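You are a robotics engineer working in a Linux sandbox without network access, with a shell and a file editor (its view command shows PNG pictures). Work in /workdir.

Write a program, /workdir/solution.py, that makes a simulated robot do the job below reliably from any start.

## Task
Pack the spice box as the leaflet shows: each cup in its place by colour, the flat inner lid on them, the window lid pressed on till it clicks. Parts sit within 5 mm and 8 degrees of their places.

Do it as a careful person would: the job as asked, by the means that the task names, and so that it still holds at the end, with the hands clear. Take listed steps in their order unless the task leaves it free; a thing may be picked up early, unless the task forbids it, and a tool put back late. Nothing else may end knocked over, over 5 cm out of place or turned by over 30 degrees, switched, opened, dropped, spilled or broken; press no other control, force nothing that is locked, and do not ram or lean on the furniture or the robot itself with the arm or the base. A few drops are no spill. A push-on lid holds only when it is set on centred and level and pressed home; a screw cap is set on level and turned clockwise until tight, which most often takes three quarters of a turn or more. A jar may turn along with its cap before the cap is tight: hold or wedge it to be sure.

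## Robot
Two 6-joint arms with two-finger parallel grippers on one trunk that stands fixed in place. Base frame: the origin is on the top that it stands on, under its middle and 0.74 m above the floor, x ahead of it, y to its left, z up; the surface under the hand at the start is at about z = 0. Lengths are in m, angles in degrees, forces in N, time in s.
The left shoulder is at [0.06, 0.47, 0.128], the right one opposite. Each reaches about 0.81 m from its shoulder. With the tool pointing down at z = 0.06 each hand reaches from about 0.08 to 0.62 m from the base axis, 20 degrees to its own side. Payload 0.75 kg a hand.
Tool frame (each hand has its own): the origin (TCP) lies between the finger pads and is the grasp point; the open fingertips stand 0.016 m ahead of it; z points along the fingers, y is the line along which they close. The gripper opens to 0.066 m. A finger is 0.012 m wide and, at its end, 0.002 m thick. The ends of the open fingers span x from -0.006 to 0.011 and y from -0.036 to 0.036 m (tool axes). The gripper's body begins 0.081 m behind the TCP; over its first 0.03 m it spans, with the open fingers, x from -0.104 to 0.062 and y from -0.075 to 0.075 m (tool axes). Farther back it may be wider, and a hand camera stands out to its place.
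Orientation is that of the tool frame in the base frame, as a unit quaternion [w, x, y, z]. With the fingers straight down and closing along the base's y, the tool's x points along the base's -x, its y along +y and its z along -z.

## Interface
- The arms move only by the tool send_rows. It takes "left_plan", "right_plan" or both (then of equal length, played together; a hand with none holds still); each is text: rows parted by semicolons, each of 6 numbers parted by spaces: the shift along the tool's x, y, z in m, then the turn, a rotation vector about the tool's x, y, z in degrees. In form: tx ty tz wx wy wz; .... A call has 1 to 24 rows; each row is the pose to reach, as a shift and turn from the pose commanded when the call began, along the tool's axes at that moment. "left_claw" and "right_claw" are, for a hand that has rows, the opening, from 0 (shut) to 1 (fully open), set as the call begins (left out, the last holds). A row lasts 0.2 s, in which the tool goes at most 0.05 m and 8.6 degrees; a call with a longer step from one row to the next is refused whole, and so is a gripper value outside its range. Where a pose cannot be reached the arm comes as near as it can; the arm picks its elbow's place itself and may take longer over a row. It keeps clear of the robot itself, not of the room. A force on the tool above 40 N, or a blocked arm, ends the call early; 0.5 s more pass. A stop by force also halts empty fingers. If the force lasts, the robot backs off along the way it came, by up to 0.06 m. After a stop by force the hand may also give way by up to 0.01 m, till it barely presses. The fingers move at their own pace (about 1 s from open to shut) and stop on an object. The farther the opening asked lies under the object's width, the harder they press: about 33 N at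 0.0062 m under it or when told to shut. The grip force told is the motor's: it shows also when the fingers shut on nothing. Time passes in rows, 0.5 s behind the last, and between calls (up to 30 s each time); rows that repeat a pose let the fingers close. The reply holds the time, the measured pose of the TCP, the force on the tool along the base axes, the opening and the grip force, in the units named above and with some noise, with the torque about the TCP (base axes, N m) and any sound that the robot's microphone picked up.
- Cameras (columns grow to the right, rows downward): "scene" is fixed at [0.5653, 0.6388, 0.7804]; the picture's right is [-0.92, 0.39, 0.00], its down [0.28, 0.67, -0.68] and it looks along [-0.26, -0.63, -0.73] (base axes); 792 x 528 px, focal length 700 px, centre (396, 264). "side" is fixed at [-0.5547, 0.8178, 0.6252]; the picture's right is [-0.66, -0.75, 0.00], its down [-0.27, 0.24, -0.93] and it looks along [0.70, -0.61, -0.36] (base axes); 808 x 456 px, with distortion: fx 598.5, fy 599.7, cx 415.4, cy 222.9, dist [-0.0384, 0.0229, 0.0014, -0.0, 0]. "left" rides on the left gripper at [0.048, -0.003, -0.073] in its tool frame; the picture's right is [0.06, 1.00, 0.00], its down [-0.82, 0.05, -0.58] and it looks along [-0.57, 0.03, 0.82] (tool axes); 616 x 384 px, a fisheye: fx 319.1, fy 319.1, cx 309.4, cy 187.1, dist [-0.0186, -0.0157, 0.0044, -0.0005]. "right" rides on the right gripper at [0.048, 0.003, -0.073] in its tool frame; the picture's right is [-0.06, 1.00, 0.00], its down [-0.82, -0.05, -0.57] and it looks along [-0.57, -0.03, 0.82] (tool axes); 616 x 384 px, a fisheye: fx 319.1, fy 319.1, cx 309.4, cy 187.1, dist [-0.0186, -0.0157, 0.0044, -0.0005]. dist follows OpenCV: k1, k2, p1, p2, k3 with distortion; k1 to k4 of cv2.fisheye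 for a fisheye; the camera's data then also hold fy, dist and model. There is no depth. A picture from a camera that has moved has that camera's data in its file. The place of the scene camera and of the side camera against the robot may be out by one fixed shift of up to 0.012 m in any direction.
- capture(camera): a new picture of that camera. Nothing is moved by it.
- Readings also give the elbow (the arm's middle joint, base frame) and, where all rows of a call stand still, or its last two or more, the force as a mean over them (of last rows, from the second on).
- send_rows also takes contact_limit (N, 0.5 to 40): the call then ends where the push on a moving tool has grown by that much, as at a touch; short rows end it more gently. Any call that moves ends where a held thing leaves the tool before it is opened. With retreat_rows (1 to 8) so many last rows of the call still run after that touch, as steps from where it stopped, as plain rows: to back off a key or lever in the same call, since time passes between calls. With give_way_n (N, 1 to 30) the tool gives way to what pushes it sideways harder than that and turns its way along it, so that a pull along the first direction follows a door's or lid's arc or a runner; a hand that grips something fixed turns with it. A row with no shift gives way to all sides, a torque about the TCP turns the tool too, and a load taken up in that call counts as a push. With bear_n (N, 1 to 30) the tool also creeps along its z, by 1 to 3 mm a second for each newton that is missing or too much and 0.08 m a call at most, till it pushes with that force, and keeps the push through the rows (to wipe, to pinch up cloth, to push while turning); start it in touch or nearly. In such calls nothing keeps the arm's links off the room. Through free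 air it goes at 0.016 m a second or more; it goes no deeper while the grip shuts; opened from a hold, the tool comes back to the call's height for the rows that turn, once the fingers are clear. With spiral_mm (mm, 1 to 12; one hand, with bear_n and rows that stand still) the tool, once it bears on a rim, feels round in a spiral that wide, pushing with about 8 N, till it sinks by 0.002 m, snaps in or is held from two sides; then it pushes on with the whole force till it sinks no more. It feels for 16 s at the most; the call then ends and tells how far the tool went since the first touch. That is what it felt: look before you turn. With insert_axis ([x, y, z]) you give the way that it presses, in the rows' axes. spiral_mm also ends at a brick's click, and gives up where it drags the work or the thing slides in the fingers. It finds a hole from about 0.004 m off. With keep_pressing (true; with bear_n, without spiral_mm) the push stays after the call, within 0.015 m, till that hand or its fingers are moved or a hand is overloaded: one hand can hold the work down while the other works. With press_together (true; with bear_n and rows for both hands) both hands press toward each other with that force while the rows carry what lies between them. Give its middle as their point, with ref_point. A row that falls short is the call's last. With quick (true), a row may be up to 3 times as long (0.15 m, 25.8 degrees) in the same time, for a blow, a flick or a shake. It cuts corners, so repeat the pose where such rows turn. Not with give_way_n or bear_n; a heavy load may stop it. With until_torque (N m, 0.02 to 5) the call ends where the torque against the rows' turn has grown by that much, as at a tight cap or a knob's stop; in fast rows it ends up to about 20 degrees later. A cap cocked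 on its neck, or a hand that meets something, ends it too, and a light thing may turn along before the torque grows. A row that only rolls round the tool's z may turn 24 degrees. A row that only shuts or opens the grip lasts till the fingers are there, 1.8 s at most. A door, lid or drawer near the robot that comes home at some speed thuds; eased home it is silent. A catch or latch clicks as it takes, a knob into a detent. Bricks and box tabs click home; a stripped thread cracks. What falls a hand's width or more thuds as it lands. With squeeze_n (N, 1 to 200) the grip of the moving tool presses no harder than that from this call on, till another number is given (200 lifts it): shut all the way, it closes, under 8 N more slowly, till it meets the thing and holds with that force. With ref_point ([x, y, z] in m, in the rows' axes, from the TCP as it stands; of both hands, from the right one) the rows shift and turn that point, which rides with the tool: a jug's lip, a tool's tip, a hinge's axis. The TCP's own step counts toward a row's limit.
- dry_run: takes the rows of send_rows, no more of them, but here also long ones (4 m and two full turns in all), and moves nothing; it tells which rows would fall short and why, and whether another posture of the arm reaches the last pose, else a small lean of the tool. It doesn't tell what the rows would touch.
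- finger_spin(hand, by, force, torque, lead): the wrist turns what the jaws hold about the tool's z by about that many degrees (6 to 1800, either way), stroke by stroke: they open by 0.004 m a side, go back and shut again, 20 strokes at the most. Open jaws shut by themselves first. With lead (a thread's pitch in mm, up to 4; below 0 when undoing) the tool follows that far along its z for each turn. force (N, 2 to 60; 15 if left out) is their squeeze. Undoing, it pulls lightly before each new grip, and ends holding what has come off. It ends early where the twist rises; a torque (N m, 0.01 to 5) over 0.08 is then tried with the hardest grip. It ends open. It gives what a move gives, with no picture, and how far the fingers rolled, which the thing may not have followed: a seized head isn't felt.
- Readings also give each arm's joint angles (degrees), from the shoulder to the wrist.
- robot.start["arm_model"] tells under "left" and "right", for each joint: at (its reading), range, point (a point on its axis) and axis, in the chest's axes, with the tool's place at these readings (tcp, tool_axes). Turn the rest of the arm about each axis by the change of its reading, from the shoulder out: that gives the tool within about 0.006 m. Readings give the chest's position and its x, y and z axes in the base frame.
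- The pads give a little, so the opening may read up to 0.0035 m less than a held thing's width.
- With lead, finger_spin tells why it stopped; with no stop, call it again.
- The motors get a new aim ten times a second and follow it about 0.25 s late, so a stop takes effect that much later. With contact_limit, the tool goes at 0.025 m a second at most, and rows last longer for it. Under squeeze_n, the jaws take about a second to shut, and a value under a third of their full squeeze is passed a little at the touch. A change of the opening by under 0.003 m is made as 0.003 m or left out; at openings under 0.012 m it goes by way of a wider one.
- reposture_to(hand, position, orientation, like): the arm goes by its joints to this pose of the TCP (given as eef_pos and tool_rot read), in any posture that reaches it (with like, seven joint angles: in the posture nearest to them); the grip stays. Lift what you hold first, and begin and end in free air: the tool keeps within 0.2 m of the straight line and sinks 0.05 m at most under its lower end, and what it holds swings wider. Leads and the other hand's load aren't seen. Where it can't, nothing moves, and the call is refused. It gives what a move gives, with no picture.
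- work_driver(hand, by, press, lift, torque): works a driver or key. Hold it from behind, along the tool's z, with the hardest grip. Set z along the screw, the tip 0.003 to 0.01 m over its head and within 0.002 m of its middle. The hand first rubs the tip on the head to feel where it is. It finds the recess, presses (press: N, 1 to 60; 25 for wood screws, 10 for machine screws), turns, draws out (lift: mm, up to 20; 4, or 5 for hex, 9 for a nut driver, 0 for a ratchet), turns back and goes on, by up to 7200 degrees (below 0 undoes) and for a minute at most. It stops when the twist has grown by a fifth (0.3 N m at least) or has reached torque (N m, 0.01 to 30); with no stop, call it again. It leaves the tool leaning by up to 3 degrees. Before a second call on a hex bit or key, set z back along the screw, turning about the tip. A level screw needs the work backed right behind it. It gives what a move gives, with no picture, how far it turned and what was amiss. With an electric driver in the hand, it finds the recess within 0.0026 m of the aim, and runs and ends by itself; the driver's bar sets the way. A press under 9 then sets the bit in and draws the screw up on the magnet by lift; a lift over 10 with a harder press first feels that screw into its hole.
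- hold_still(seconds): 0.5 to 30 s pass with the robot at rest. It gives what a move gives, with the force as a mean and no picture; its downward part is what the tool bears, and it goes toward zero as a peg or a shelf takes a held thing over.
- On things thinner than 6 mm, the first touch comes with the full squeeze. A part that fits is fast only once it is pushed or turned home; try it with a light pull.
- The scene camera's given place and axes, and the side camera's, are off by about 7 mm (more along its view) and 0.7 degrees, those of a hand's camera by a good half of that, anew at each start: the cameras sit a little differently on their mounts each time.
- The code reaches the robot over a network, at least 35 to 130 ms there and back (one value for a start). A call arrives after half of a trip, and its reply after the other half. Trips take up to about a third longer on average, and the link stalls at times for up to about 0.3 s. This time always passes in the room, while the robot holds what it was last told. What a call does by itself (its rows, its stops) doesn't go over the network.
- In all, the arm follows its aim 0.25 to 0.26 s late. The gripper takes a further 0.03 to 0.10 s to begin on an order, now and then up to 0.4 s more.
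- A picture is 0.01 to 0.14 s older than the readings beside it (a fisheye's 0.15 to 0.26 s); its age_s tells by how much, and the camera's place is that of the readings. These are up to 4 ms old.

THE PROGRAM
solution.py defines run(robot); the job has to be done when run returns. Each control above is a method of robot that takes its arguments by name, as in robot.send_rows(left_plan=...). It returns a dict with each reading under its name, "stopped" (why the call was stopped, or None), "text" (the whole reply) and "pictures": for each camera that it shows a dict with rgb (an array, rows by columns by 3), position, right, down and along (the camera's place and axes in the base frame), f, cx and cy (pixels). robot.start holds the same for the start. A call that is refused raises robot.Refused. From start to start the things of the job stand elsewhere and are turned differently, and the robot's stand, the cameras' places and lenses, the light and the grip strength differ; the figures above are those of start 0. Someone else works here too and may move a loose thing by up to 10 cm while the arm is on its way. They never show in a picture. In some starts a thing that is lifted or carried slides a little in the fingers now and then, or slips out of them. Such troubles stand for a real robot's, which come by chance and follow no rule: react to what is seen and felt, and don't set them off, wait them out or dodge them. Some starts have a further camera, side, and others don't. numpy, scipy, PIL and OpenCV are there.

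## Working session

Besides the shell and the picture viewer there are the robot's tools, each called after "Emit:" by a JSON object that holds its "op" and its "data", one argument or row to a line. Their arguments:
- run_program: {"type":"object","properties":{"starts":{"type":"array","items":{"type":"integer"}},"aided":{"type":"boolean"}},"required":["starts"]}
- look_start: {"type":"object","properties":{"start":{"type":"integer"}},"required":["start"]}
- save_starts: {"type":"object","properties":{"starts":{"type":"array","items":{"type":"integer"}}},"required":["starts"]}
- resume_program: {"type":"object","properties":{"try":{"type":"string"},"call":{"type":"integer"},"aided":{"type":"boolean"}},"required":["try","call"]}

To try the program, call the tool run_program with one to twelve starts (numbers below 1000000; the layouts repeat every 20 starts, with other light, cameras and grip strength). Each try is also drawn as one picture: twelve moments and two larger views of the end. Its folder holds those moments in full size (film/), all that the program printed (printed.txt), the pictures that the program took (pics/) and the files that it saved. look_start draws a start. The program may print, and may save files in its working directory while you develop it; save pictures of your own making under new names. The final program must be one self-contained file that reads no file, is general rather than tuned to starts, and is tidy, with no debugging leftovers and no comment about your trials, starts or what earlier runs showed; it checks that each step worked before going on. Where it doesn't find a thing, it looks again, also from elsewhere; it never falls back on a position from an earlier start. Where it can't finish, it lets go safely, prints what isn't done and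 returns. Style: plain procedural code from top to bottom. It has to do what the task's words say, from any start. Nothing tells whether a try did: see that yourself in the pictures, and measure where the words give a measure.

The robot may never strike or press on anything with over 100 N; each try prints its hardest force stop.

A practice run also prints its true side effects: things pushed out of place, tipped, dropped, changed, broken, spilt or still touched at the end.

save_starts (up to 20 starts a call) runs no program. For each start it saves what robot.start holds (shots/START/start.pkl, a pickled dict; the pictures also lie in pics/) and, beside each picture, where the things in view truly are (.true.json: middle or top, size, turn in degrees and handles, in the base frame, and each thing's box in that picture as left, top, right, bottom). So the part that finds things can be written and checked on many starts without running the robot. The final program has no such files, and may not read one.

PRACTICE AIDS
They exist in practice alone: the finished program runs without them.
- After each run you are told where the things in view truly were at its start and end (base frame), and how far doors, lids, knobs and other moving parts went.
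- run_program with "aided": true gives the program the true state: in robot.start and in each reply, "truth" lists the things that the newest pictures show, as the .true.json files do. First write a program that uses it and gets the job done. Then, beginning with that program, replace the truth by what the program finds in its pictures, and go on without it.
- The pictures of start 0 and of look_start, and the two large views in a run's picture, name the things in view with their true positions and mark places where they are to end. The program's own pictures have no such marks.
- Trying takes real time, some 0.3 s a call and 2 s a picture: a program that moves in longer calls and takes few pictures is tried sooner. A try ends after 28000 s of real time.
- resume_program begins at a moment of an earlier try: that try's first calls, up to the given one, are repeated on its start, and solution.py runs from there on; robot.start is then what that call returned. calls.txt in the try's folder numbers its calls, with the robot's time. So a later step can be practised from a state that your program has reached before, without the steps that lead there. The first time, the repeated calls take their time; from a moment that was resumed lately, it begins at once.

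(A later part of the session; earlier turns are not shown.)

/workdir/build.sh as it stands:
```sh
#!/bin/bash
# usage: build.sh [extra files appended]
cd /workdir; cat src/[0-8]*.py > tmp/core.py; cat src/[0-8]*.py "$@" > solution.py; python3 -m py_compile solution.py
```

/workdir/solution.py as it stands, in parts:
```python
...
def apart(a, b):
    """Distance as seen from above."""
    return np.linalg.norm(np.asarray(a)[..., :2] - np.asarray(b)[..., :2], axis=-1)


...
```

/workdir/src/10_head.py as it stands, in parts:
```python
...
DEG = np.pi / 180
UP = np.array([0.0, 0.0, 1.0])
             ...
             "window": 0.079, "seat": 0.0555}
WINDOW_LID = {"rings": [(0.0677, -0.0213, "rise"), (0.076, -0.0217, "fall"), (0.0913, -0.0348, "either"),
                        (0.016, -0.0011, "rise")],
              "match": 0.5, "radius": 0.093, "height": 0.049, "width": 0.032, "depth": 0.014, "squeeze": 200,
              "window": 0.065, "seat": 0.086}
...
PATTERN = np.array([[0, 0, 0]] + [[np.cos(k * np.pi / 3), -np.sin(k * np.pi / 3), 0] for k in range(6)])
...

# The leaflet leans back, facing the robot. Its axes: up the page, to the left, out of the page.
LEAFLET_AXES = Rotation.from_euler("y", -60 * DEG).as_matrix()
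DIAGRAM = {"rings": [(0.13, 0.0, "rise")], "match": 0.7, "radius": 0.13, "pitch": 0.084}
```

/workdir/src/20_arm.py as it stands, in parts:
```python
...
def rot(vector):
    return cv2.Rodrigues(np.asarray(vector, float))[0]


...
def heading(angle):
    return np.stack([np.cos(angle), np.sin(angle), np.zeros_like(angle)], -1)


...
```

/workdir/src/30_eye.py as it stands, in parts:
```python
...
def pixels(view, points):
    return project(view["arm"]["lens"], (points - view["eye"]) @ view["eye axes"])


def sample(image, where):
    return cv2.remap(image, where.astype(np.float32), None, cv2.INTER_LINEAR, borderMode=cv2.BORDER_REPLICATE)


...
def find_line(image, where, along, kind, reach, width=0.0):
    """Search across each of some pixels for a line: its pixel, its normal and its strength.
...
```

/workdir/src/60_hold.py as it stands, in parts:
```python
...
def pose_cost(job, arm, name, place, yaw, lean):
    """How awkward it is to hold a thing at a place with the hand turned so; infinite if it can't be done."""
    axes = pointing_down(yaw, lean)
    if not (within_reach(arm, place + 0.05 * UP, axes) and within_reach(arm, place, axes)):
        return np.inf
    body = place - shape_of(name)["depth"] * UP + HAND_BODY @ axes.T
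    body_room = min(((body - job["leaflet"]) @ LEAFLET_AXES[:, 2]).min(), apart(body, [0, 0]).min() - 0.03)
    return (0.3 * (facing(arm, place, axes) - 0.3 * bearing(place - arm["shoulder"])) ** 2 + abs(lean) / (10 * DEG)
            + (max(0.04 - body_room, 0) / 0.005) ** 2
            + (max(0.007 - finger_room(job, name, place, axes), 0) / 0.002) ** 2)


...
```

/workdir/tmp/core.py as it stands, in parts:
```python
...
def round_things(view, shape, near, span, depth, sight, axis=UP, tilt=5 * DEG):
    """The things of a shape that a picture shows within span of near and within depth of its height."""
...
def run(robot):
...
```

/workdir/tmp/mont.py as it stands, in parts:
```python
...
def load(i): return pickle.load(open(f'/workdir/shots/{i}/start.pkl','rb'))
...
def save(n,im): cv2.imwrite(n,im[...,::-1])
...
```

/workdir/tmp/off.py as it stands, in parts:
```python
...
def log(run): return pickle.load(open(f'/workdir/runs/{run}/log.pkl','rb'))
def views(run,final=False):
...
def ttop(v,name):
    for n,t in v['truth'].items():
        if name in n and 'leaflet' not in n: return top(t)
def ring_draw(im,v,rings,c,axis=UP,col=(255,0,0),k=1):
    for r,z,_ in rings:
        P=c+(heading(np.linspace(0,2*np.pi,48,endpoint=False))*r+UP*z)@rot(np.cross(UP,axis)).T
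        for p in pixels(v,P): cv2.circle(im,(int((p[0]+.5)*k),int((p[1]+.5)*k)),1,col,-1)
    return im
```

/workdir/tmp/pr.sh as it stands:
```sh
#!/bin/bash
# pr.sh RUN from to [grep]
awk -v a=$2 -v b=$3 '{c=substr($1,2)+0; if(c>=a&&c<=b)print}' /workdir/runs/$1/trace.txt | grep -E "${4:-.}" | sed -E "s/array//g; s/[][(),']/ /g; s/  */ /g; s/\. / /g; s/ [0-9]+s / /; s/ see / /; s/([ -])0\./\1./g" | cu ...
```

```bash
cd /workdir
ls runs/010_start2 runs; du -sh runs/010_start2; tmp/pr.sh 010_start2 25 31; tmp/pr.sh 010_start2 455 505 "" 130; grep -h " held " runs/010_start[12]/trace.txt | sed -E 's/.*held//; s/[][]/ /g' | awk '{printf "%s,%s ", $3,$4}' | cut -c1-1100
```

```text
runs:
002_start0
003_start21
003_start43
003_start8
004_start8
005_start8
006_start0
006_start2
007_start0
007_start5
008_start0
009_start0
010_start1
010_start2

runs/010_start2:
calls.txt
film
film.png
log.pkl
pics
printed.txt
solution.py
trace.txt
161M	runs/010_start2
 26 EVENT !take chilli l
 26 >> find chilli
 28 l chilli .3623 .2575 .0403 d 61.4 -41.6 .3 m1.00 s1.00 tilt -0 .7 err 5.3 -4.5 .3 0
 28 >> move_cup chilli
 28 >> take chilli l
 30 l chilli .3634 .2594 .0421 d 1.1 1.8 1.8 m0.97 s1.00 tilt .4 .2 err 6.4 -2.6 2.1 0
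 455 r window lid .2812 -.2482 .0559 d -0 .2 -0 m0.62 s0.56 tilt .1 -.1 err 1.2 -4.2 -1.1 0
 458 r window lid .2818 -.2489 .0682 d .1 -.1 .1 m0.64 s0.46 tilt .2 .1 err .8 -3.9 -1.8 0
 458 held -.7 -.1 -16.2 -4.2 -.3 .0308
 458 >> lay_on_box r
 459 send_rows stopped in row 6 right hand : the held thing left the tool; the commanded pose is now the measured one 
 459 EVENT nd : the held thing left the tool;
 460 EVENT !lay_on_box r
 460 >> set_aside r
 462 EVENT !set_aside r
 464 r box .3306 -.0223 .0484 d .1 .1 .4 m1.00 s0.80 tilt .1 -.1 err 3.6 -3.3 .4 0
 464 >> find window lid
 466 r window lid .2827 -.2512 .0548 d .7 -2.6 -2.2 m0.90 s0.99 tilt -0 -.3 err .7 -4.2 -2.2 0
 466 >> take window lid r
 468 r window lid .2831 -.2512 .0556 d .4 .1 .8 m0.85 s0.63 tilt .1 .1 err 1.1 -4.2 -1.4 0
 470 r window lid .283 -.251 .0559 d -.1 .2 .3 m0.68 s0.59 tilt .2 0 err 1 -4 -1.1 0
 472 r window lid .2829 -.2513 .0559 d -0 -.3 0 m0.71 s0.58 tilt .1 -.2 err .9 -4.3 -1.1 0
 474 r window lid .2829 -.2508 .0559 d 0 .5 -0 m0.65 s0.56 tilt .1 0 err .9 -3.8 -1.1 0
 477 r window lid .2825 -.2519 .0682 d -.1 -.1 0 m0.66 s0.45 tilt .3 .2 err .5 -3.9 -1.8 0
 477 held -1.2 -.1 -14.6 -4.2 -.2 .0308
 477 >> lay_on_box r
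 480 r window lid .3298 -.022 .1283 d .2 .1 0 m0.53 s0.45 tilt .2 .6 err 3.8 -4 -.7 1
 480 held -1.4 -.1 -14.6 -4.3 -.1 .0308
 480 r box .3306 -.0226 .0489 d 0 -.3 .5 m0.70 s0.45 tilt 0 -0 err 3.6 -3.6 .9 0
 483 r window lid .3312 -.0225 .113 d 0 0 -0 m0.56 s0.45 tilt .3 .1 err 4.2 -3.5 -0 0
 483 held -1.4 -0 -14.6 -4.3 -.1 .0308
 491 >> press_home r
 497 send_rows None heard: snap 
 497 EVENT snap
 502 >> lid_is_on window lid
 504 r window lid .3309 -.0208 .0862 d .3 1.6 -.4 m0.73 s0.92 tilt .1 .1 err 2.9 -3.8 .2 0
 505 cpu 56 pictures 155
-10.1,-0.7 -9.8,-0.4 -8.,-0. -7.9,0.3 -7.8,0.4 -7.8,0.4 -7.9,0.1 -10.,-0.4 -9.8,-0.3 -9.6,-0. -9.4,0.2 -9.5,0.1 -9.4,0.2 -9.5,0.2 -8.,-0.8 -7.9,-0.7 -9.6,-3.8 -9.4,-3.6 -9.4,-3.7 -9.4,-3.7 -9.4,-3.6 -7.1,-0.7 -6.9,-0.5 -10.9,0.4 -10.8,0. -10.6,0.4 -10.8,0. -10.9,0.1 -9.7,-0.8 -9.7,-0.7 -8.,0.4 -7.8,0.7 -7.8,0.5 -7.9,0.5 -7.7,0.7 -8.4,-0.5 -8.2,-0.2 -8.6,-0. -8.5,0. -8.5,-0.1 -8.4,0.1 -8.7,-0.4 -8.2,-0.8 -8.1,-0.7 -9.6,0.4 -9.7,0.2 -9.8,0.3 -9.7,0.4 -9.7,0.4 -10.5,0.1 -10.5,0. -10.5,0.1 -14.7,0.3 -14.6,0.3 -14.6,0.4 -9.9,-0.4 -9.7,-0.3 -9.9,-8.2 -9.9,-8.9 -9.9,-8.9 -9.8,-8.5 -9.8,-8.3 -9.9,-0.4 -9.8,-0.5 -9.,-0.6 -8.8,-0.5 -8.8,-0.4 -8.8,-0.4 -8.8,-0.3 -8.2,-0.1 -8.,0.2 -7.8,-11.6 -7.8,-11.8 -7.9,-11.8 -7.8,-11.8 -7.8,-11.7 -9.5,-0.3 -12.8,-1.1 -10.1,-0.1 -9.9,-0.1 -10.,-0.3 -10.,-0.3 -10.1,-0.3 -9.,-0.4 -8.9,-0.1 -10.2,7.9 -10.2,7.8 -10.1,7.8 -10.2,7.8 -10.1,8. -9.6,-0.2 -9.4,0. -10.6,-0.4 -10.6,-0.3 -10.6,-0.4 -10.5,-0.3 -10.5,-0.2 -8.7,-0.8 -8.5,-0.5 -9.2,-0.2 -9.1,-0.1 -9.1,-0. -9.1,0. -9.1,-0. -7.6,-24.7 -7.9,-24.3 -7.9,-24.3 -16.2,-4.2 the,tool; the,tool; -14.6,-4.2 -14.6,-4.3 -
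```

View /workdir/runs/010_start2/film.png

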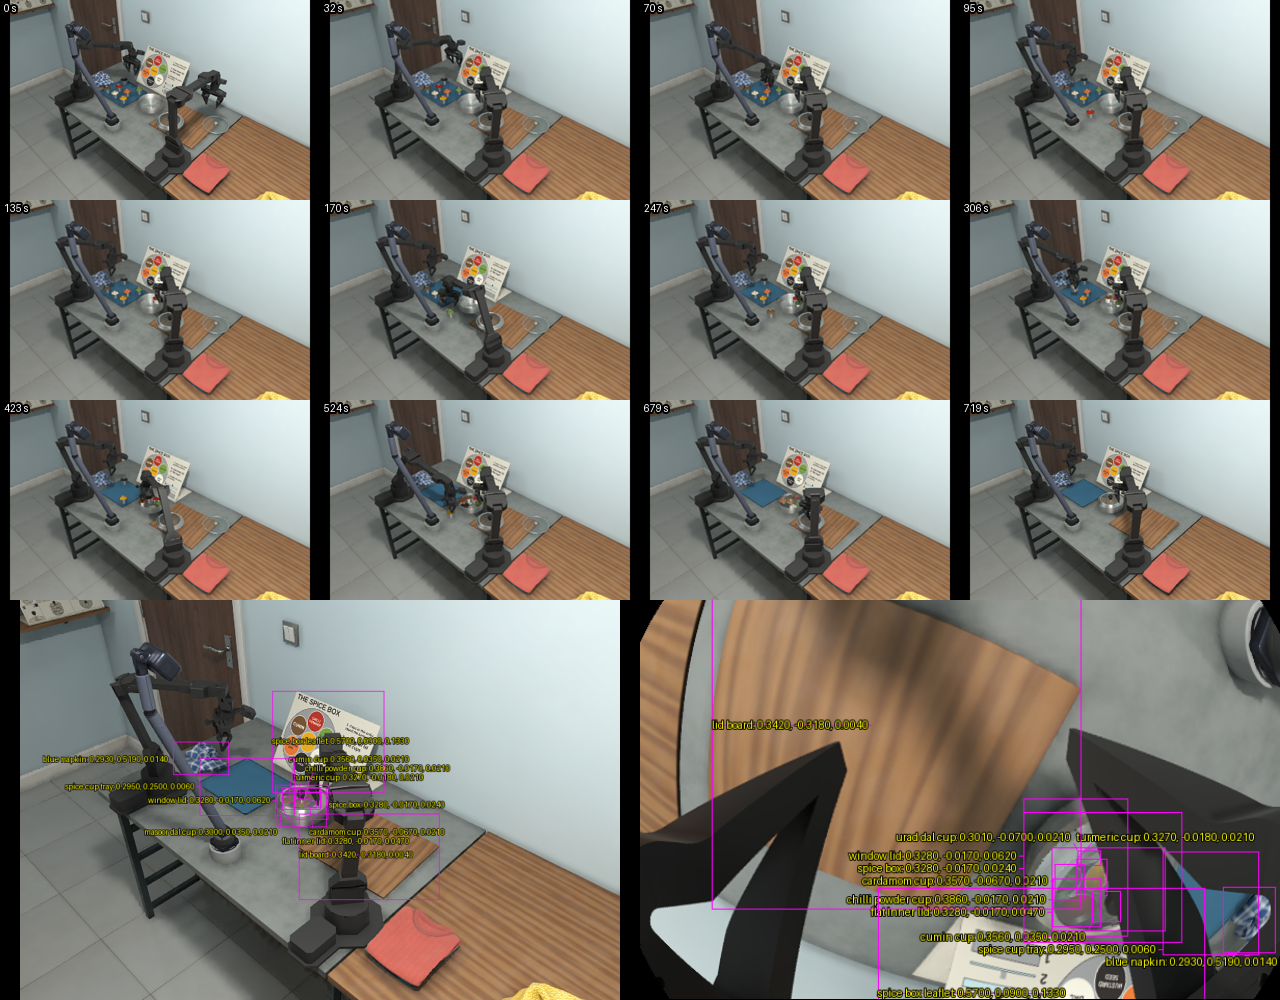

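```bash
cd /workdir/tmp; cat > a.py <<'E'
from off import *
ims=[]
for run in('010_start1','010_start2','009_start0'):
    for v in views(run)[-40:]:
        t=ttop(v,'window')
        if np.linalg.norm(t-v['eye'])>.3 or (run[2]=='9' and v['call']>624): continue
        fs=round_things(v,dict(WINDOW_LID,rings=WINDOW_LID['rings'][:2],match=.3),t+[0,-.004,0],.01,.005,.3)
        if not fs: continue
        f=fs[0]; a=np.linspace(0,6.28,100); U=rot(np.cross(UP,f['axis'])); o=[]
        for r,z,kind in WINDOW_LID['rings']+[(.076,-.0217,'either')]:
            P=f['centre']+(heading(a)*r+UP*z)@U.T; w=pixels(v,P); fo,nr,st=find_line(v['rgb'],w,pixels(v,P+1e-4*heading(a-np.pi/2))-w,kind,3); ok=sample(v['clear'],w[None])[0]>.99; m=((fo-w)*nr).sum(1)[ok]
            o.append('%.2f/%+.1f'%(np.mean((abs(m)<.8)&(st[ok]>.75)),np.median(m)) if ok.any() else '-')
        if v['arm']['held'] or v['call']%4==0: print(run[-1],v['call'],round(np.linalg.norm(t-v['eye']),2),*o)
        if run=='010_start2' and v['call']==480: save('l.png',ring_draw(cv2.resize(v['raw'],None,fx=2.5,fy=2.5,interpolation=cv2.INTER_CUBIC),v,WINDOW_LID['rings'],f['centre'],f['axis'],k=2.5)[:760,100:1440])
E
python3 a.py
```

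```text
1 419 0.25 1.00/-0.0 0.82/-0.0 0.67/-0.1 - 0.65/-0.4
1 450 0.09 1.00/-0.0 0.71/-0.0 0.35/-1.0 0.70/-0.4 0.60/-0.1
1 453 0.09 0.48/+0.2 0.92/-0.2 0.27/+0.6 0.12/-1.8 0.69/-0.4
1 457 0.09 0.70/-0.0 0.71/-0.2 0.33/-0.3 0.22/-1.3 0.51/-0.6
2 385 0.29 1.00/-0.0 0.92/-0.0 0.46/-0.6 - 0.56/-0.6
2 387 0.28 1.00/-0.0 0.89/+0.2 0.44/-0.8 - 0.54/-0.6
2 390 0.28 1.00/-0.0 0.86/-0.0 0.41/-0.8 - 0.41/-0.8
2 400 0.29 0.91/-0.0 0.87/+0.2 0.61/-0.6 0.66/-0.2 0.47/-0.6
2 404 0.28 1.00/-0.0 0.25/+0.6 0.67/+0.2 0.48/+0.1 0.50/-0.1
2 458 0.08 1.00/-0.0 0.79/-0.2 0.15/-1.4 0.20/+0.4 0.40/-0.6
2 464 0.28 1.00/-0.0 0.88/+0.2 0.84/-0.4 0.55/-0.6 0.49/-0.6
2 468 0.13 1.00/-0.0 0.90/-0.0 0.53/-0.6 0.33/-1.0 0.55/-0.6
2 472 0.1 1.00/-0.0 0.77/-0.0 0.22/-1.0 0.42/-0.8 0.63/-0.4
2 477 0.08 1.00/-0.0 0.84/-0.0 0.15/-1.2 0.20/-0.0 0.56/-0.6
2 480 0.08 1.00/+0.1 0.56/-0.2 0.22/-1.0 0.08/+0.8 0.40/-0.6
2 483 0.08 1.00/+0.2 0.60/-0.4 0.22/-1.0 0.13/+1.0 0.30/-0.8
2 504 0.21 0.97/-0.0 0.73/-0.0 0.44/-0.6 0.64/-0.2 0.36/-0.6
0 604 0.15 0.90/-0.0 0.88/-0.0 0.46/-0.8 0.72/-0.0 0.55/-0.6
0 608 0.11 0.58/-0.0 0.58/+0.2 0.33/-0.4 0.00/-1.1 0.48/-0.4
0 613 0.09 1.00/-0.0 0.74/-0.0 0.39/-1.0 0.47/+0.2 0.40/-0.6
0 616 0.09 0.66/-0.2 0.67/-0.0 0.67/-0.0 0.16/-2.1 0.53/-0.6
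0 622 0.09 0.70/-0.0 0.86/-0.0 0.36/-1.0 0.52/-0.0 0.47/-0.6
0 624 0.09 0.84/-0.0 0.86/-0.0 0.36/-1.0 0.61/+0.2 0.58/-0.6
```

View /workdir/tmp/l.png

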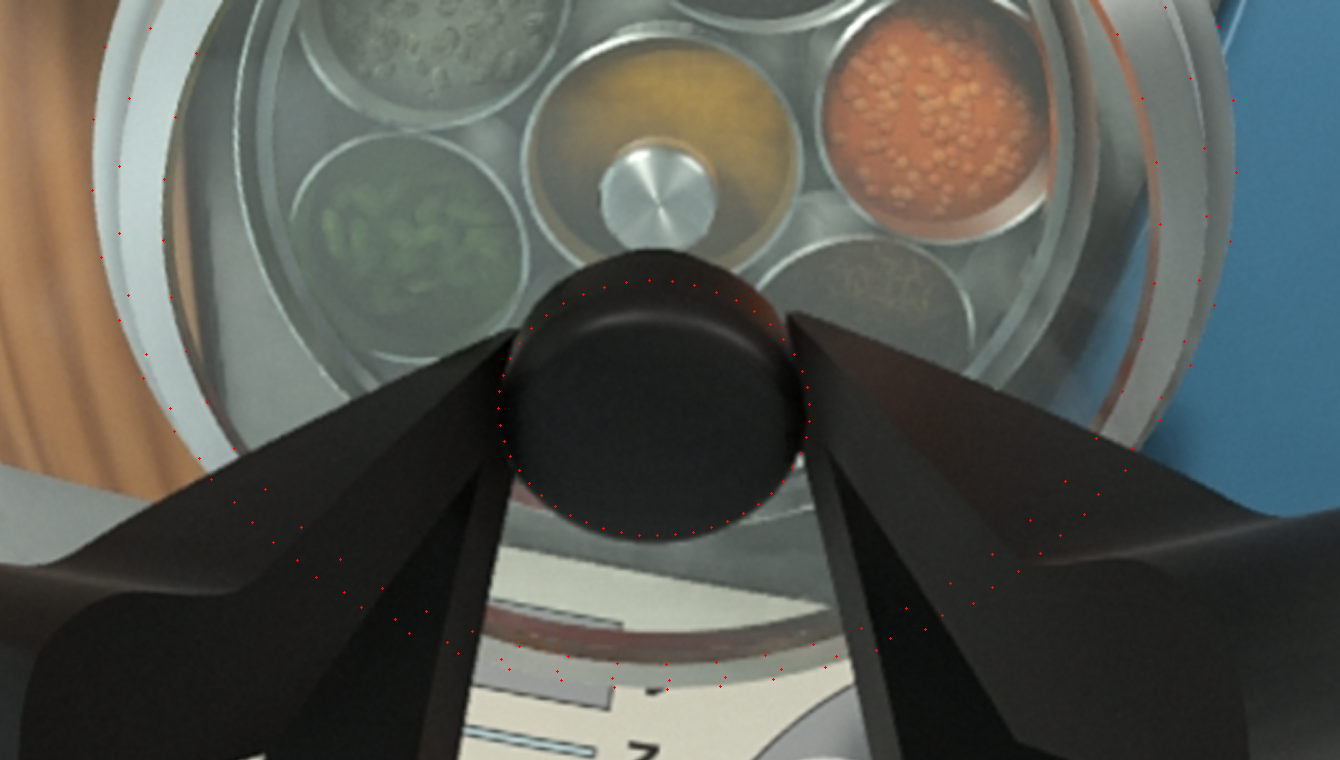

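```bash
cd /workdir; ls -l --time-style=full-iso runs/010_start[12]/{solution.py,log.pkl,film.png} | awk '{print $7,$9}'; python3 - <<'E'
s=open('src/10_head.py').read()
s=s.replace('''(0.0913, -0.0348, "either"),
                        (0.016, -0.0011, "rise")],''','''(0.0913, -0.0348, "fall")],''')
s=s.replace('''DIAGRAM = {''','''LEAFLET_SIDES = (-0.31, 0.14)
DIAGRAM = {''').replace("out of the page.\n","out of the page.\n# Its sides are measured from the middle of its diagram.\n")
open('src/10_head.py','w').write(s)
s=open('src/60_hold.py').read()
s=s.replace('''    body_room = min(((body - job["leaflet"]) @ LEAFLET_AXES[:, 2]).min(), apart(body, [0, 0]).min() - 0.03)
''','''    _, along, out = ((body - job["leaflet"]) @ LEAFLET_AXES).T
    beside = np.maximum(LEAFLET_SIDES[0] - along, along - LEAFLET_SIDES[1])
    body_room = min(np.maximum(out, beside).min(), apart(body, [0, 0]).min() - 0.03)
''')
open('src/60_hold.py','w').write(s)
s=open('src/50_find.py').read()
s=s.replace('''        if fit["match"] > shape["match"] and fit["sight"] > sight and \\
''','''        as_expected = np.linalg.norm(fit["centre"] - near) < 0.003
        if fit["match"] > shape["match"] - 0.1 * as_expected and fit["sight"] > sight and \\
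''')
open('src/50_find.py','w').write(s)
E
cat > tmp/score.py <<'E'
from off import *
import glob,os
order=['turmeric','chilli','cardamom','urad','mustard','masoor','cumin']
for d in sorted(glob.glob(f'/workdir/runs/{sys.argv[1]}_*')):
    L=pickle.load(open(d+'/log.pkl','rb')); V=[e for e in L if e[0]=='view']; v={'truth':V[-1][5]}
    if not v['truth']: continue
    b=ttop(v,'spice box'); P=np.array([ttop(v,n)-b for n in order]); e0=apart(P,PATTERN*.0585); a=min(np.arange(-30,30,.25)*DEG,key=lambda a:apart(P,PATTERN@rot(UP*a).T*.0585).max())
    F=max(np.linalg.norm(e[3][h+'_ft_force']) for e in L if e[0]=='send_rows' for h in('left','right'))
    print(os.path.basename(d),'cups',(apart(P,PATTERN@rot(UP*a).T*.0585)*1e3).round(0),'turn %.1f unturned %.1f'%(a/DEG,e0.max()*1e3),'z',(P[:,2].max()*1e3).round(),*[((ttop(v,n)-b)*1e3).round() for n in('inner lid','window lid')],'box moved %.0f'%(1e3*apart(b,ttop({'truth':V[4][5]},'spice box'))),'F %.0f'%F)
E
./build.sh tmp/dbg.py; (cd tmp; python3 score.py 010)
```

```text
00:00:00.000000000 runs/010_start1/film.png
15:41:58.594486775 runs/010_start1/log.pkl
15:28:08.814456447 runs/010_start1/solution.py
00:00:00.000000000 runs/010_start2/film.png
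15:43:49.102490814 runs/010_start2/log.pkl
15:28:07.864503159 runs/010_start2/solution.py
010_start1 cups [0. 1. 2. 3. 1. 3. 1.] turn 1.2 unturned 4.0 z -9.0 [0. 0. 8.] [ 0.  0. 38.] box moved 1 F 27
010_start2 cups [1. 1. 1. 3. 3. 2. 2.] turn 0.0 unturned 3.4 z -9.0 [0. 0. 8.] [ 0.  0. 38.] box moved 5 F 25
```

Emit:
{"op": "run_program", "data": {
  "starts": [3,4,5,6,8,9,12,13],
  "aided": true
}}

```text
start 3: the program ran to its end; ended at 663 s after 488 calls; force stops 0; side effects: none; picture: runs/011_start3/film.png
truly, at the start (base frame, m): spice box middle [0.283, -0.064, 0.024], turned 175.0 degrees; turmeric cup middle [0.248, 0.117, 0.022], turned 86.0 degrees; chilli powder cup middle [0.336, 0.253, 0.022], turned 86.0 degrees; cardamom cup middle [0.401, 0.105, 0.022], turned 86.0 degrees; urad dal cup middle [0.256, 0.212, 0.022], turned 86.0 degrees; mustard seed cup middle [0.416, 0.294, 0.022], turned 86.0 degrees; masoor dal cup middle [0.329, 0.158, 0.022], turned 86.0 degrees; cumin cup middle [0.263, 0.306, 0.022], turned 86.0 degrees; flat inner lid middle [0.443, -0.507, 0.016], turned 6.0 degrees; window lid middle [0.317, -0.289, 0.033], turned 90.0 degrees; spice cup tray middle [0.331, 0.206, 0.006], turned -94.0 degrees; lid board middle [0.375, -0.365, 0.004], turned -90.0 degrees; spice box leaflet middle [0.618, 0.056, 0.133], turned -90.0 degrees; blue napkin middle [0.342, 0.469, 0.014], its own corners [[0.364, 0.5, 0.001], [0.417, 0.448, 0.002], [0.39, 0.417, 0.009], [0.25, 0.551, 0.001]], 33% lying open
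truly, at the end (base frame, m): spice box middle [0.284, -0.063, 0.024], turned 175.0 degrees; turmeric cup middle [0.284, -0.063, 0.021], turned 55.0 degrees; chilli powder cup middle [0.343, -0.063, 0.021], turned 49.0 degrees; cardamom cup middle [0.314, -0.114, 0.021], turned -14.0 degrees; urad dal cup middle [0.255, -0.113, 0.021], turned 103.0 degrees; mustard seed cup middle [0.227, -0.06, 0.021], turned 44.0 degrees; masoor dal cup middle [0.256, -0.011, 0.021], turned 3.0 degrees; cumin cup middle [0.313, -0.012, 0.021], turned 117.0 degrees; flat inner lid middle [0.283, -0.063, 0.047], turned 26.0 degrees; window lid middle [0.284, -0.063, 0.062], turned 98.0 degrees; spice cup tray middle [0.331, 0.206, 0.006], turned -94.0 degrees; lid board middle [0.375, -0.365, 0.004], turned -90.0 degrees; blue napkin middle [0.342, 0.469, 0.014], its own corners [[0.364, 0.5, 0.001], [0.417, 0.448, 0.002], [0.39, 0.417, 0.009], [0.25, 0.551, 0.001]], 33% lying open
truly, parts that move: red mailer front wall turns from 90 (shut) to 0 (open) degrees: 0 at the start, 0 to 0 on the way, 0 at the end
The spice box is packed and its window lid has clicked home.
27:!take chilli l; 391:off urad; 480:snap | cpu 38

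start 4: the program ran to its end; ended at 659 s after 485 calls; force stops 0; side effects: none; picture: runs/011_start4/film.png
truly, at the start (base frame, m): spice box middle [0.275, -0.02, 0.024], turned -90.0 degrees; turmeric cup middle [0.223, 0.145, 0.022], turned 90.0 degrees; chilli powder cup middle [0.3, 0.274, 0.022], turned 90.0 degrees; cardamom cup middle [0.376, 0.146, 0.022], turned 90.0 degrees; urad dal cup middle [0.222, 0.24, 0.022], turned 90.0 degrees; mustard seed cup middle [0.352, 0.354, 0.022], turned -18.0 degrees; masoor dal cup middle [0.3, 0.192, 0.022], turned 90.0 degrees; cumin cup middle [0.222, 0.335, 0.022], turned 90.0 degrees; flat inner lid middle [0.421, -0.451, 0.016], turned 96.0 degrees; window lid middle [0.282, -0.244, 0.033], turned 91.0 degrees; spice cup tray middle [0.297, 0.241, 0.006], turned -90.0 degrees; lid board middle [0.342, -0.319, 0.004], turned -89.0 degrees; spice box leaflet middle [0.57, 0.098, 0.133], turned -90.0 degrees; folded red t-shirt middle [0.112, -0.669, 0.031], turned -89.0 degrees; folded teal t-shirt middle [0.115, -0.665, 0.01], turned -91.0 degrees; blue napkin middle [0.293, 0.519, 0.014], its own corners [[0.314, 0.549, 0.001], [0.368, 0.497, 0.002], [0.34, 0.467, 0.009], [0.201, 0.601, 0.001]], 33% lying open
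truly, at the end (base frame, m): spice box middle [0.277, -0.017, 0.024], turned -90.0 degrees; turmeric cup middle [0.277, -0.017, 0.021], turned 119.0 degrees; chilli powder cup middle [0.334, -0.018, 0.021], turned 57.0 degrees; cardamom cup middle [0.306, -0.068, 0.021], turned -16.0 degrees; urad dal cup middle [0.25, -0.068, 0.021], turned 105.0 degrees; mustard seed cup middle [0.22, -0.018, 0.021], turned -61.0 degrees; masoor dal cup middle [0.248, 0.033, 0.021], turned 1.0 degrees; cumin cup middle [0.306, 0.034, 0.021], turned 126.0 degrees; flat inner lid middle [0.277, -0.018, 0.047], turned 117.0 degrees; window lid middle [0.277, -0.017, 0.062], turned 99.0 degrees; spice cup tray middle [0.297, 0.241, 0.006], turned -90.0 degrees; lid board middle [0.342, -0.319, 0.004], turned -89.0 degrees; blue napkin middle [0.293, 0.519, 0.014], its own corners [[0.314, 0.549, 0.001], [0.368, 0.497, 0.002], [0.34, 0.467, 0.009], [0.201, 0.601, 0.001]], 33% lying open; spice box leaflet middle [0.57, 0.098, 0.133], turned -90.0 degrees
The spice box is packed and its window lid has clicked home.
477:snap | cpu 46

start 5: the program ran to its end; ended at 713 s after 501 calls; force stops 0; side effects: none; picture: runs/011_start5/film.png
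truly, at the start (base frame, m): spice box middle [0.305, -0.121, 0.024], turned -5.0 degrees; turmeric cup middle [0.234, 0.066, 0.022], turned 89.0 degrees; chilli powder cup middle [0.314, 0.207, 0.022], turned 89.0 degrees; cardamom cup middle [0.391, 0.047, 0.022], turned -170.0 degrees; urad dal cup middle [0.218, 0.164, 0.022], turned -63.0 degrees; mustard seed cup middle [0.391, 0.253, 0.022], turned 89.0 degrees; masoor dal cup middle [0.312, 0.111, 0.022], turned 89.0 degrees; cumin cup middle [0.228, 0.247, 0.022], turned 177.0 degrees; flat inner lid middle [0.376, -0.589, 0.016], turned 171.0 degrees; window lid middle [0.336, -0.368, 0.033], turned -177.0 degrees; spice cup tray middle [0.311, 0.159, 0.006], turned -91.0 degrees; spice box leaflet middle [0.572, 0.021, 0.133], turned -90.0 degrees; lid board middle [0.355, -0.439, 0.004], turned -93.0 degrees; blue napkin middle [0.292, 0.419, 0.014], its own corners [[0.314, 0.45, 0.001], [0.368, 0.398, 0.002], [0.34, 0.367, 0.009], [0.2, 0.501, 0.001]], 33% lying open
truly, at the end (base frame, m): spice box middle [0.306, -0.119, 0.024], turned -3.0 degrees; turmeric cup middle [0.307, -0.12, 0.021], turned -4.0 degrees; chilli powder cup middle [0.366, -0.12, 0.021], turned 50.0 degrees; cardamom cup middle [0.339, -0.168, 0.021], turned 86.0 degrees; urad dal cup middle [0.278, -0.169, 0.021], turned -32.0 degrees; mustard seed cup middle [0.247, -0.118, 0.021], turned 46.0 degrees; masoor dal cup middle [0.278, -0.068, 0.021], turned -2.0 degrees; cumin cup middle [0.335, -0.068, 0.021], turned -143.0 degrees; flat inner lid middle [0.306, -0.119, 0.047], turned -168.0 degrees; window lid middle [0.306, -0.119, 0.062], turned -169.0 degrees; spice cup tray middle [0.311, 0.159, 0.006], turned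 -91.0 degrees; blue napkin middle [0.292, 0.419, 0.014], its own corners [[0.314, 0.45, 0.001], [0.368, 0.398, 0.002], [0.34, 0.367, 0.009], [0.2, 0.501, 0.001]], 33% lying open; lid board middle [0.355, -0.439, 0.004], turned -93.0 degrees; spice box leaflet middle [0.572, 0.021, 0.133], turned -90.0 degrees
The spice box is packed and its window lid has clicked home.
193:d): the held thing left the tool; ; 196:!take urad l; 381:off urad; 427:nd): the held thing left the tool;; 428:!lay_on_box r; 430:!set_aside r; 493:snap | cpu 40

start 6: the program ran to its end; ended at 742 s after 542 calls; force stops 0; side effects: none; picture: runs/011_start6/film.png
truly, at the start (base frame, m): spice box middle [0.39, -0.067, 0.024], turned 177.0 degrees; turmeric cup middle [0.287, 0.107, 0.022], turned 94.0 degrees; chilli powder cup middle [0.355, 0.254, 0.022], turned 94.0 degrees; cardamom cup middle [0.44, 0.116, 0.022], turned 94.0 degrees; urad dal cup middle [0.281, 0.202, 0.022], turned 94.0 degrees; mustard seed cup middle [0.428, 0.306, 0.022], turned 94.0 degrees; masoor dal cup middle [0.361, 0.158, 0.022], turned 94.0 degrees; cumin cup middle [0.275, 0.296, 0.022], turned 94.0 degrees; flat inner lid middle [0.455, -0.455, 0.016], turned 86.0 degrees; window lid middle [0.341, -0.288, 0.033], turned 86.0 degrees; spice cup tray middle [0.356, 0.206, 0.006], turned -86.0 degrees; lid board middle [0.395, -0.368, 0.004], turned -94.0 degrees; spice box leaflet middle [0.617, 0.07, 0.133], turned -89.0 degrees; blue napkin middle [0.343, 0.469, 0.014], its own corners [[0.364, 0.499, 0.001], [0.418, 0.447, 0.002], [0.39, 0.417, 0.009], [0.251, 0.551, 0.001]], 33% lying open
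truly, at the end (base frame, m): spice box middle [0.391, -0.064, 0.024], turned 178.0 degrees; turmeric cup middle [0.393, -0.064, 0.021], turned 136.0 degrees; chilli powder cup middle [0.45, -0.063, 0.021], turned 63.0 degrees; cardamom cup middle [0.422, -0.114, 0.021], turned 36.0 degrees; urad dal cup middle [0.365, -0.115, 0.021], turned 120.0 degrees; mustard seed cup middle [0.333, -0.067, 0.021], turned 63.0 degrees; masoor dal cup middle [0.362, -0.013, 0.021], turned 19.0 degrees; cumin cup middle [0.419, -0.013, 0.021], turned 137.0 degrees; flat inner lid middle [0.392, -0.064, 0.047], turned 103.0 degrees; window lid middle [0.391, -0.064, 0.062], turned 93.0 degrees; spice cup tray middle [0.356, 0.206, 0.006], turned -86.0 degrees; lid board middle [0.394, -0.368, 0.004], turned -94.0 degrees; blue napkin middle [0.343, 0.469, 0.014], its own corners [[0.364, 0.499, 0.001], [0.418, 0.447, 0.002], [0.39, 0.417, 0.009], [0.251, 0.551, 0.001]], 33% lying open
The spice box is packed and its window lid has clicked home.
34:d): the held thing left the tool; ; 37:!set_aside l; 73:nd): the held thing left the tool;; 74:!stand_in_box r; 76:!set_aside r; 152:nd): the held thing left the tool;; 153:!stand_in_box r; 155:!set_aside r; 309:d): the held thing left the tool; ; 312:!set_aside l; 534:snap | cpu 40

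start 8: the program ran to its end; ended at 178 s after 96 calls; force stops 0; side effects: none; picture: runs/011_start8/film.png
truly, at the start (base frame, m): spice box middle [0.331, -0.104, 0.024], turned -179.0 degrees; turmeric cup middle [0.302, 0.06, 0.022], turned 91.0 degrees; chilli powder cup middle [0.377, 0.204, 0.022], turned 91.0 degrees; cardamom cup middle [0.455, 0.062, 0.022], turned 91.0 degrees; urad dal cup middle [0.301, 0.155, 0.022], turned 91.0 degrees; mustard seed cup middle [0.453, 0.252, 0.022], turned 91.0 degrees; masoor dal cup middle [0.378, 0.108, 0.022], turned 91.0 degrees; cumin cup middle [0.288, 0.268, 0.022], turned 123.0 degrees; flat inner lid middle [0.438, -0.528, 0.016], turned 84.0 degrees; window lid middle [0.331, -0.357, 0.033], turned 84.0 degrees; spice cup tray middle [0.376, 0.156, 0.006], turned -89.0 degrees; spice box leaflet middle [0.62, -0.01, 0.133], turned -90.0 degrees; lid board middle [0.381, -0.438, 0.004], turned -96.0 degrees; blue napkin middle [0.342, 0.419, 0.014], its own corners [[0.364, 0.45, 0.001], [0.418, 0.398, 0.002], [0.39, 0.367, 0.009], [0.25, 0.501, 0.001]], 33% lying open
truly, at the end (base frame, m): spice box middle [0.331, -0.104, 0.024], turned -179.0 degrees; turmeric cup middle [0.302, 0.06, 0.022], turned 91.0 degrees; chilli powder cup middle [0.316, -0.157, 0.03], turned -153.0 degrees; cardamom cup middle [0.455, 0.062, 0.022], turned 91.0 degrees; urad dal cup middle [0.301, 0.155, 0.022], turned 91.0 degrees; mustard seed cup middle [0.453, 0.252, 0.022], turned 91.0 degrees; masoor dal cup middle [0.378, 0.108, 0.022], turned 91.0 degrees; cumin cup middle [0.288, 0.268, 0.022], turned 123.0 degrees; flat inner lid middle [0.438, -0.528, 0.016], turned 84.0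 degrees; window lid middle [0.331, -0.357, 0.033], turned 84.0 degrees; blue napkin middle [0.342, 0.419, 0.014], its own corners [[0.364, 0.45, 0.001], [0.418, 0.398, 0.002], [0.39, 0.367, 0.009], [0.25, 0.501, 0.001]], 33% lying open; spice cup tray middle [0.376, 0.156, 0.006], turned -89.0 degrees; lid board middle [0.381, -0.438, 0.004], turned -96.0 degrees
Stopped: the chilli was not found.
Not in place: turmeric cup, chilli cup, cardamom cup, urad cup, mustard cup, masoor cup, cumin cup, inner lid, window lid
52:!take chilli r; 68:nd): the held thing left the tool;; 69:!stand_in_box r; 71:!set_aside r | cpu 26

start 9: the program ran to its end; ended at 129 s after 71 calls; force stops 0; side effects: none; picture: runs/011_start9/film.png
truly, at the start (base frame, m): spice box middle [0.271, -0.116, 0.024], turned -86.0 degrees; turmeric cup middle [0.241, 0.056, 0.022], turned 94.0 degrees; chilli powder cup middle [0.307, 0.204, 0.022], turned 94.0 degrees; cardamom cup middle [0.394, 0.067, 0.022], turned 94.0 degrees; urad dal cup middle [0.234, 0.151, 0.022], turned 94.0 degrees; mustard seed cup middle [0.394, 0.273, 0.022], turned -167.0 degrees; masoor dal cup middle [0.314, 0.109, 0.022], turned 94.0 degrees; cumin cup middle [0.227, 0.246, 0.022], turned 94.0 degrees; flat inner lid middle [0.482, -0.595, 0.016], turned 63.0 degrees; window lid middle [0.324, -0.352, 0.033], turned 91.0 degrees; spice cup tray middle [0.309, 0.156, 0.006], turned -86.0 degrees; spice box leaflet middle [0.572, -0.005, 0.133], turned -91.0 degrees; lid board middle [0.382, -0.428, 0.004], turned -89.0 degrees; blue napkin middle [0.292, 0.419, 0.014], its own corners [[0.314, 0.45, 0.001], [0.368, 0.398, 0.002], [0.34, 0.367, 0.009], [0.2, 0.501, 0.001]],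 33% lying open
truly, at the end (base frame, m): spice box middle [0.271, -0.116, 0.024], turned -86.0 degrees; turmeric cup middle [0.241, 0.056, 0.022], turned 94.0 degrees; chilli powder cup middle [0.331, 0.271, 0.031], turned -117.0 degrees; cardamom cup middle [0.394, 0.068, 0.022], turned 94.0 degrees; urad dal cup middle [0.233, 0.148, 0.022], turned 93.0 degrees; mustard seed cup middle [0.394, 0.273, 0.022], turned -167.0 degrees; masoor dal cup middle [0.314, 0.109, 0.022], turned 94.0 degrees; cumin cup middle [0.227, 0.246, 0.022], turned 94.0 degrees; flat inner lid middle [0.482, -0.595, 0.016], turned 63.0 degrees; window lid middle [0.324, -0.352, 0.033], turned 91.0 degrees; spice cup tray middle [0.309, 0.156, 0.006], turned -86.0 degrees; blue napkin middle [0.292, 0.419, 0.014], its own corners [[0.314, 0.45, 0.001], [0.368, 0.398, 0.002], [0.34, 0.367, 0.009], [0.2, 0.501, 0.001]], 33% lying open; lid board middle [0.382, -0.428, 0.004], turned -89.0 degrees; spice box leaflet middle [0.572, -0.005, 0.133], turned -91.0 degrees
Stopped: the chilli was not found.
Not in place: turmeric cup, chilli cup, cardamom cup, urad cup, mustard cup, masoor cup, cumin cup, inner lid, window lid
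35:!take chilli l; 51:d): the held thing left the tool; ; 54:!set_aside l | cpu 23

start 12: the program ran to its end; ended at 831 s after 625 calls; force stops 0; side effects: none; picture: runs/011_start12/film.png
truly, at the start (base frame, m): spice box middle [0.295, -0.023, 0.024], turned -91.0 degrees; turmeric cup middle [0.255, 0.155, 0.022], turned 94.0 degrees; chilli powder cup middle [0.321, 0.303, 0.022], turned 94.0 degrees; cardamom cup middle [0.407, 0.166, 0.022], turned 94.0 degrees; urad dal cup middle [0.248, 0.249, 0.022], turned 94.0 degrees; mustard seed cup middle [0.393, 0.355, 0.022], turned 94.0 degrees; masoor dal cup middle [0.328, 0.207, 0.022], turned 94.0 degrees; cumin cup middle [0.241, 0.344, 0.022], turned 94.0 degrees; flat inner lid middle [0.334, -0.437, 0.016], turned -94.0 degrees; window lid middle [0.267, -0.239, 0.033], turned 90.0 degrees; spice cup tray middle [0.323, 0.255, 0.006], turned -86.0 degrees; lid board middle [0.325, -0.315, 0.004], turned -90.0 degrees; spice box leaflet middle [0.57, 0.09, 0.133], turned -90.0 degrees; blue napkin middle [0.293, 0.519, 0.014], its own corners [[0.314, 0.549, 0.001], [0.368, 0.497, 0.002], [0.34, 0.467, 0.009], [0.201, 0.601, 0.001]], 33% lying open; folded red t-shirt middle [0.112, -0.669, 0.031], turned -89.0 degrees; folded teal t-shirt middle [0.115, -0.665, 0.01], turned -91.0 degrees
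truly, at the end (base frame, m): spice box middle [0.298, -0.019, 0.024], turned -90.0 degrees; turmeric cup middle [0.3, -0.02, 0.021], turned 63.0 degrees; chilli powder cup middle [0.357, -0.019, 0.021], turned 68.0 degrees; cardamom cup middle [0.328, -0.071, 0.021], turned 47.0 degrees; urad dal cup middle [0.268, -0.069, 0.021], turned 114.0 degrees; mustard seed cup middle [0.24, -0.015, 0.021], turned 52.0 degrees; masoor dal cup middle [0.27, 0.032, 0.021], turned -3.0 degrees; cumin cup middle [0.325, 0.031, 0.021], turned 129.0 degrees; flat inner lid middle [0.298, -0.018, 0.047], turned -78.0 degrees; window lid middle [0.298, -0.019, 0.062], turned 94.0 degrees; spice cup tray middle [0.323, 0.255, 0.006], turned -86.0 degrees; lid board middle [0.325, -0.315, 0.004], turned -90.0 degrees; blue napkin middle [0.293, 0.519, 0.014], its own corners [[0.314, 0.549, 0.001], [0.368, 0.497, 0.002], [0.34, 0.467, 0.009], [0.201, 0.601, 0.001]], 33% lying open; spice box leaflet middle [0.57, 0.09, 0.133], turned -90.0 degrees
The spice box is packed and its window lid has clicked home.
293:!take mustard l; 349:off urad; 381:off cardamom; 410:off chilli; 461:d): the held thing left the tool; ; 464:!set_aside l; 578:!take window lid r; 617:snap | cpu 53

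start 13: the program ran to its end; ended at 637 s after 475 calls; force stops 0; side effects: none; picture: runs/011_start13/film.png
truly, at the start (base frame, m): spice box middle [0.287, -0.12, 0.024], turned -85.0 degrees; turmeric cup middle [0.208, 0.065, 0.022], turned 86.0 degrees; chilli powder cup middle [0.296, 0.201, 0.022], turned 86.0 degrees; cardamom cup middle [0.361, 0.053, 0.022], turned 86.0 degrees; urad dal cup middle [0.196, 0.153, 0.022], turned -9.0 degrees; mustard seed cup middle [0.375, 0.242, 0.022], turned 86.0 degrees; masoor dal cup middle [0.289, 0.106, 0.022], turned 86.0 degrees; cumin cup middle [0.223, 0.254, 0.022], turned 86.0 degrees; flat inner lid middle [0.47, -0.579, 0.016], turned 12.0 degrees; window lid middle [0.283, -0.352, 0.033], turned 89.0 degrees; spice cup tray middle [0.29, 0.154, 0.006], turned -94.0 degrees; spice box leaflet middle [0.565, 0.009, 0.133], turned -89.0 degrees; lid board middle [0.34, -0.428, 0.004], turned -91.0 degrees; blue napkin middle [0.292, 0.419, 0.014], its own corners [[0.314, 0.45, 0.001], [0.368, 0.398, 0.002], [0.34, 0.367, 0.009], [0.2, 0.501, 0.001]], 33% lying open
truly, at the end (base frame, m): spice box middle [0.288, -0.118, 0.024], turned -86.0 degrees; turmeric cup middle [0.289, -0.116, 0.021], turned 120.0 degrees; chilli powder cup middle [0.347, -0.123, 0.021], turned 54.0 degrees; cardamom cup middle [0.316, -0.17, 0.021], turned -21.0 degrees; urad dal cup middle [0.255, -0.166, 0.021], turned 19.0 degrees; mustard seed cup middle [0.23, -0.113, 0.021], turned 44.0 degrees; masoor dal cup middle [0.267, -0.065, 0.021], turned -6.0 degrees; cumin cup middle [0.321, -0.072, 0.021], turned 120.0 degrees; flat inner lid middle [0.289, -0.119, 0.047], turned 34.0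 degrees; window lid middle [0.288, -0.118, 0.062], turned 99.0 degrees; spice cup tray middle [0.29, 0.154, 0.006], turned -94.0 degrees; blue napkin middle [0.292, 0.419, 0.014], its own corners [[0.314, 0.45, 0.001], [0.368, 0.398, 0.002], [0.34, 0.367, 0.009], [0.2, 0.501, 0.001]], 33% lying open; lid board middle [0.34, -0.428, 0.004], turned -91.0 degrees; spice box leaflet middle [0.565, 0.009, 0.133], turned -89.0 degrees
The spice box is packed and its window lid has clicked home.
334:off urad; 467:snap | cpu 42
```

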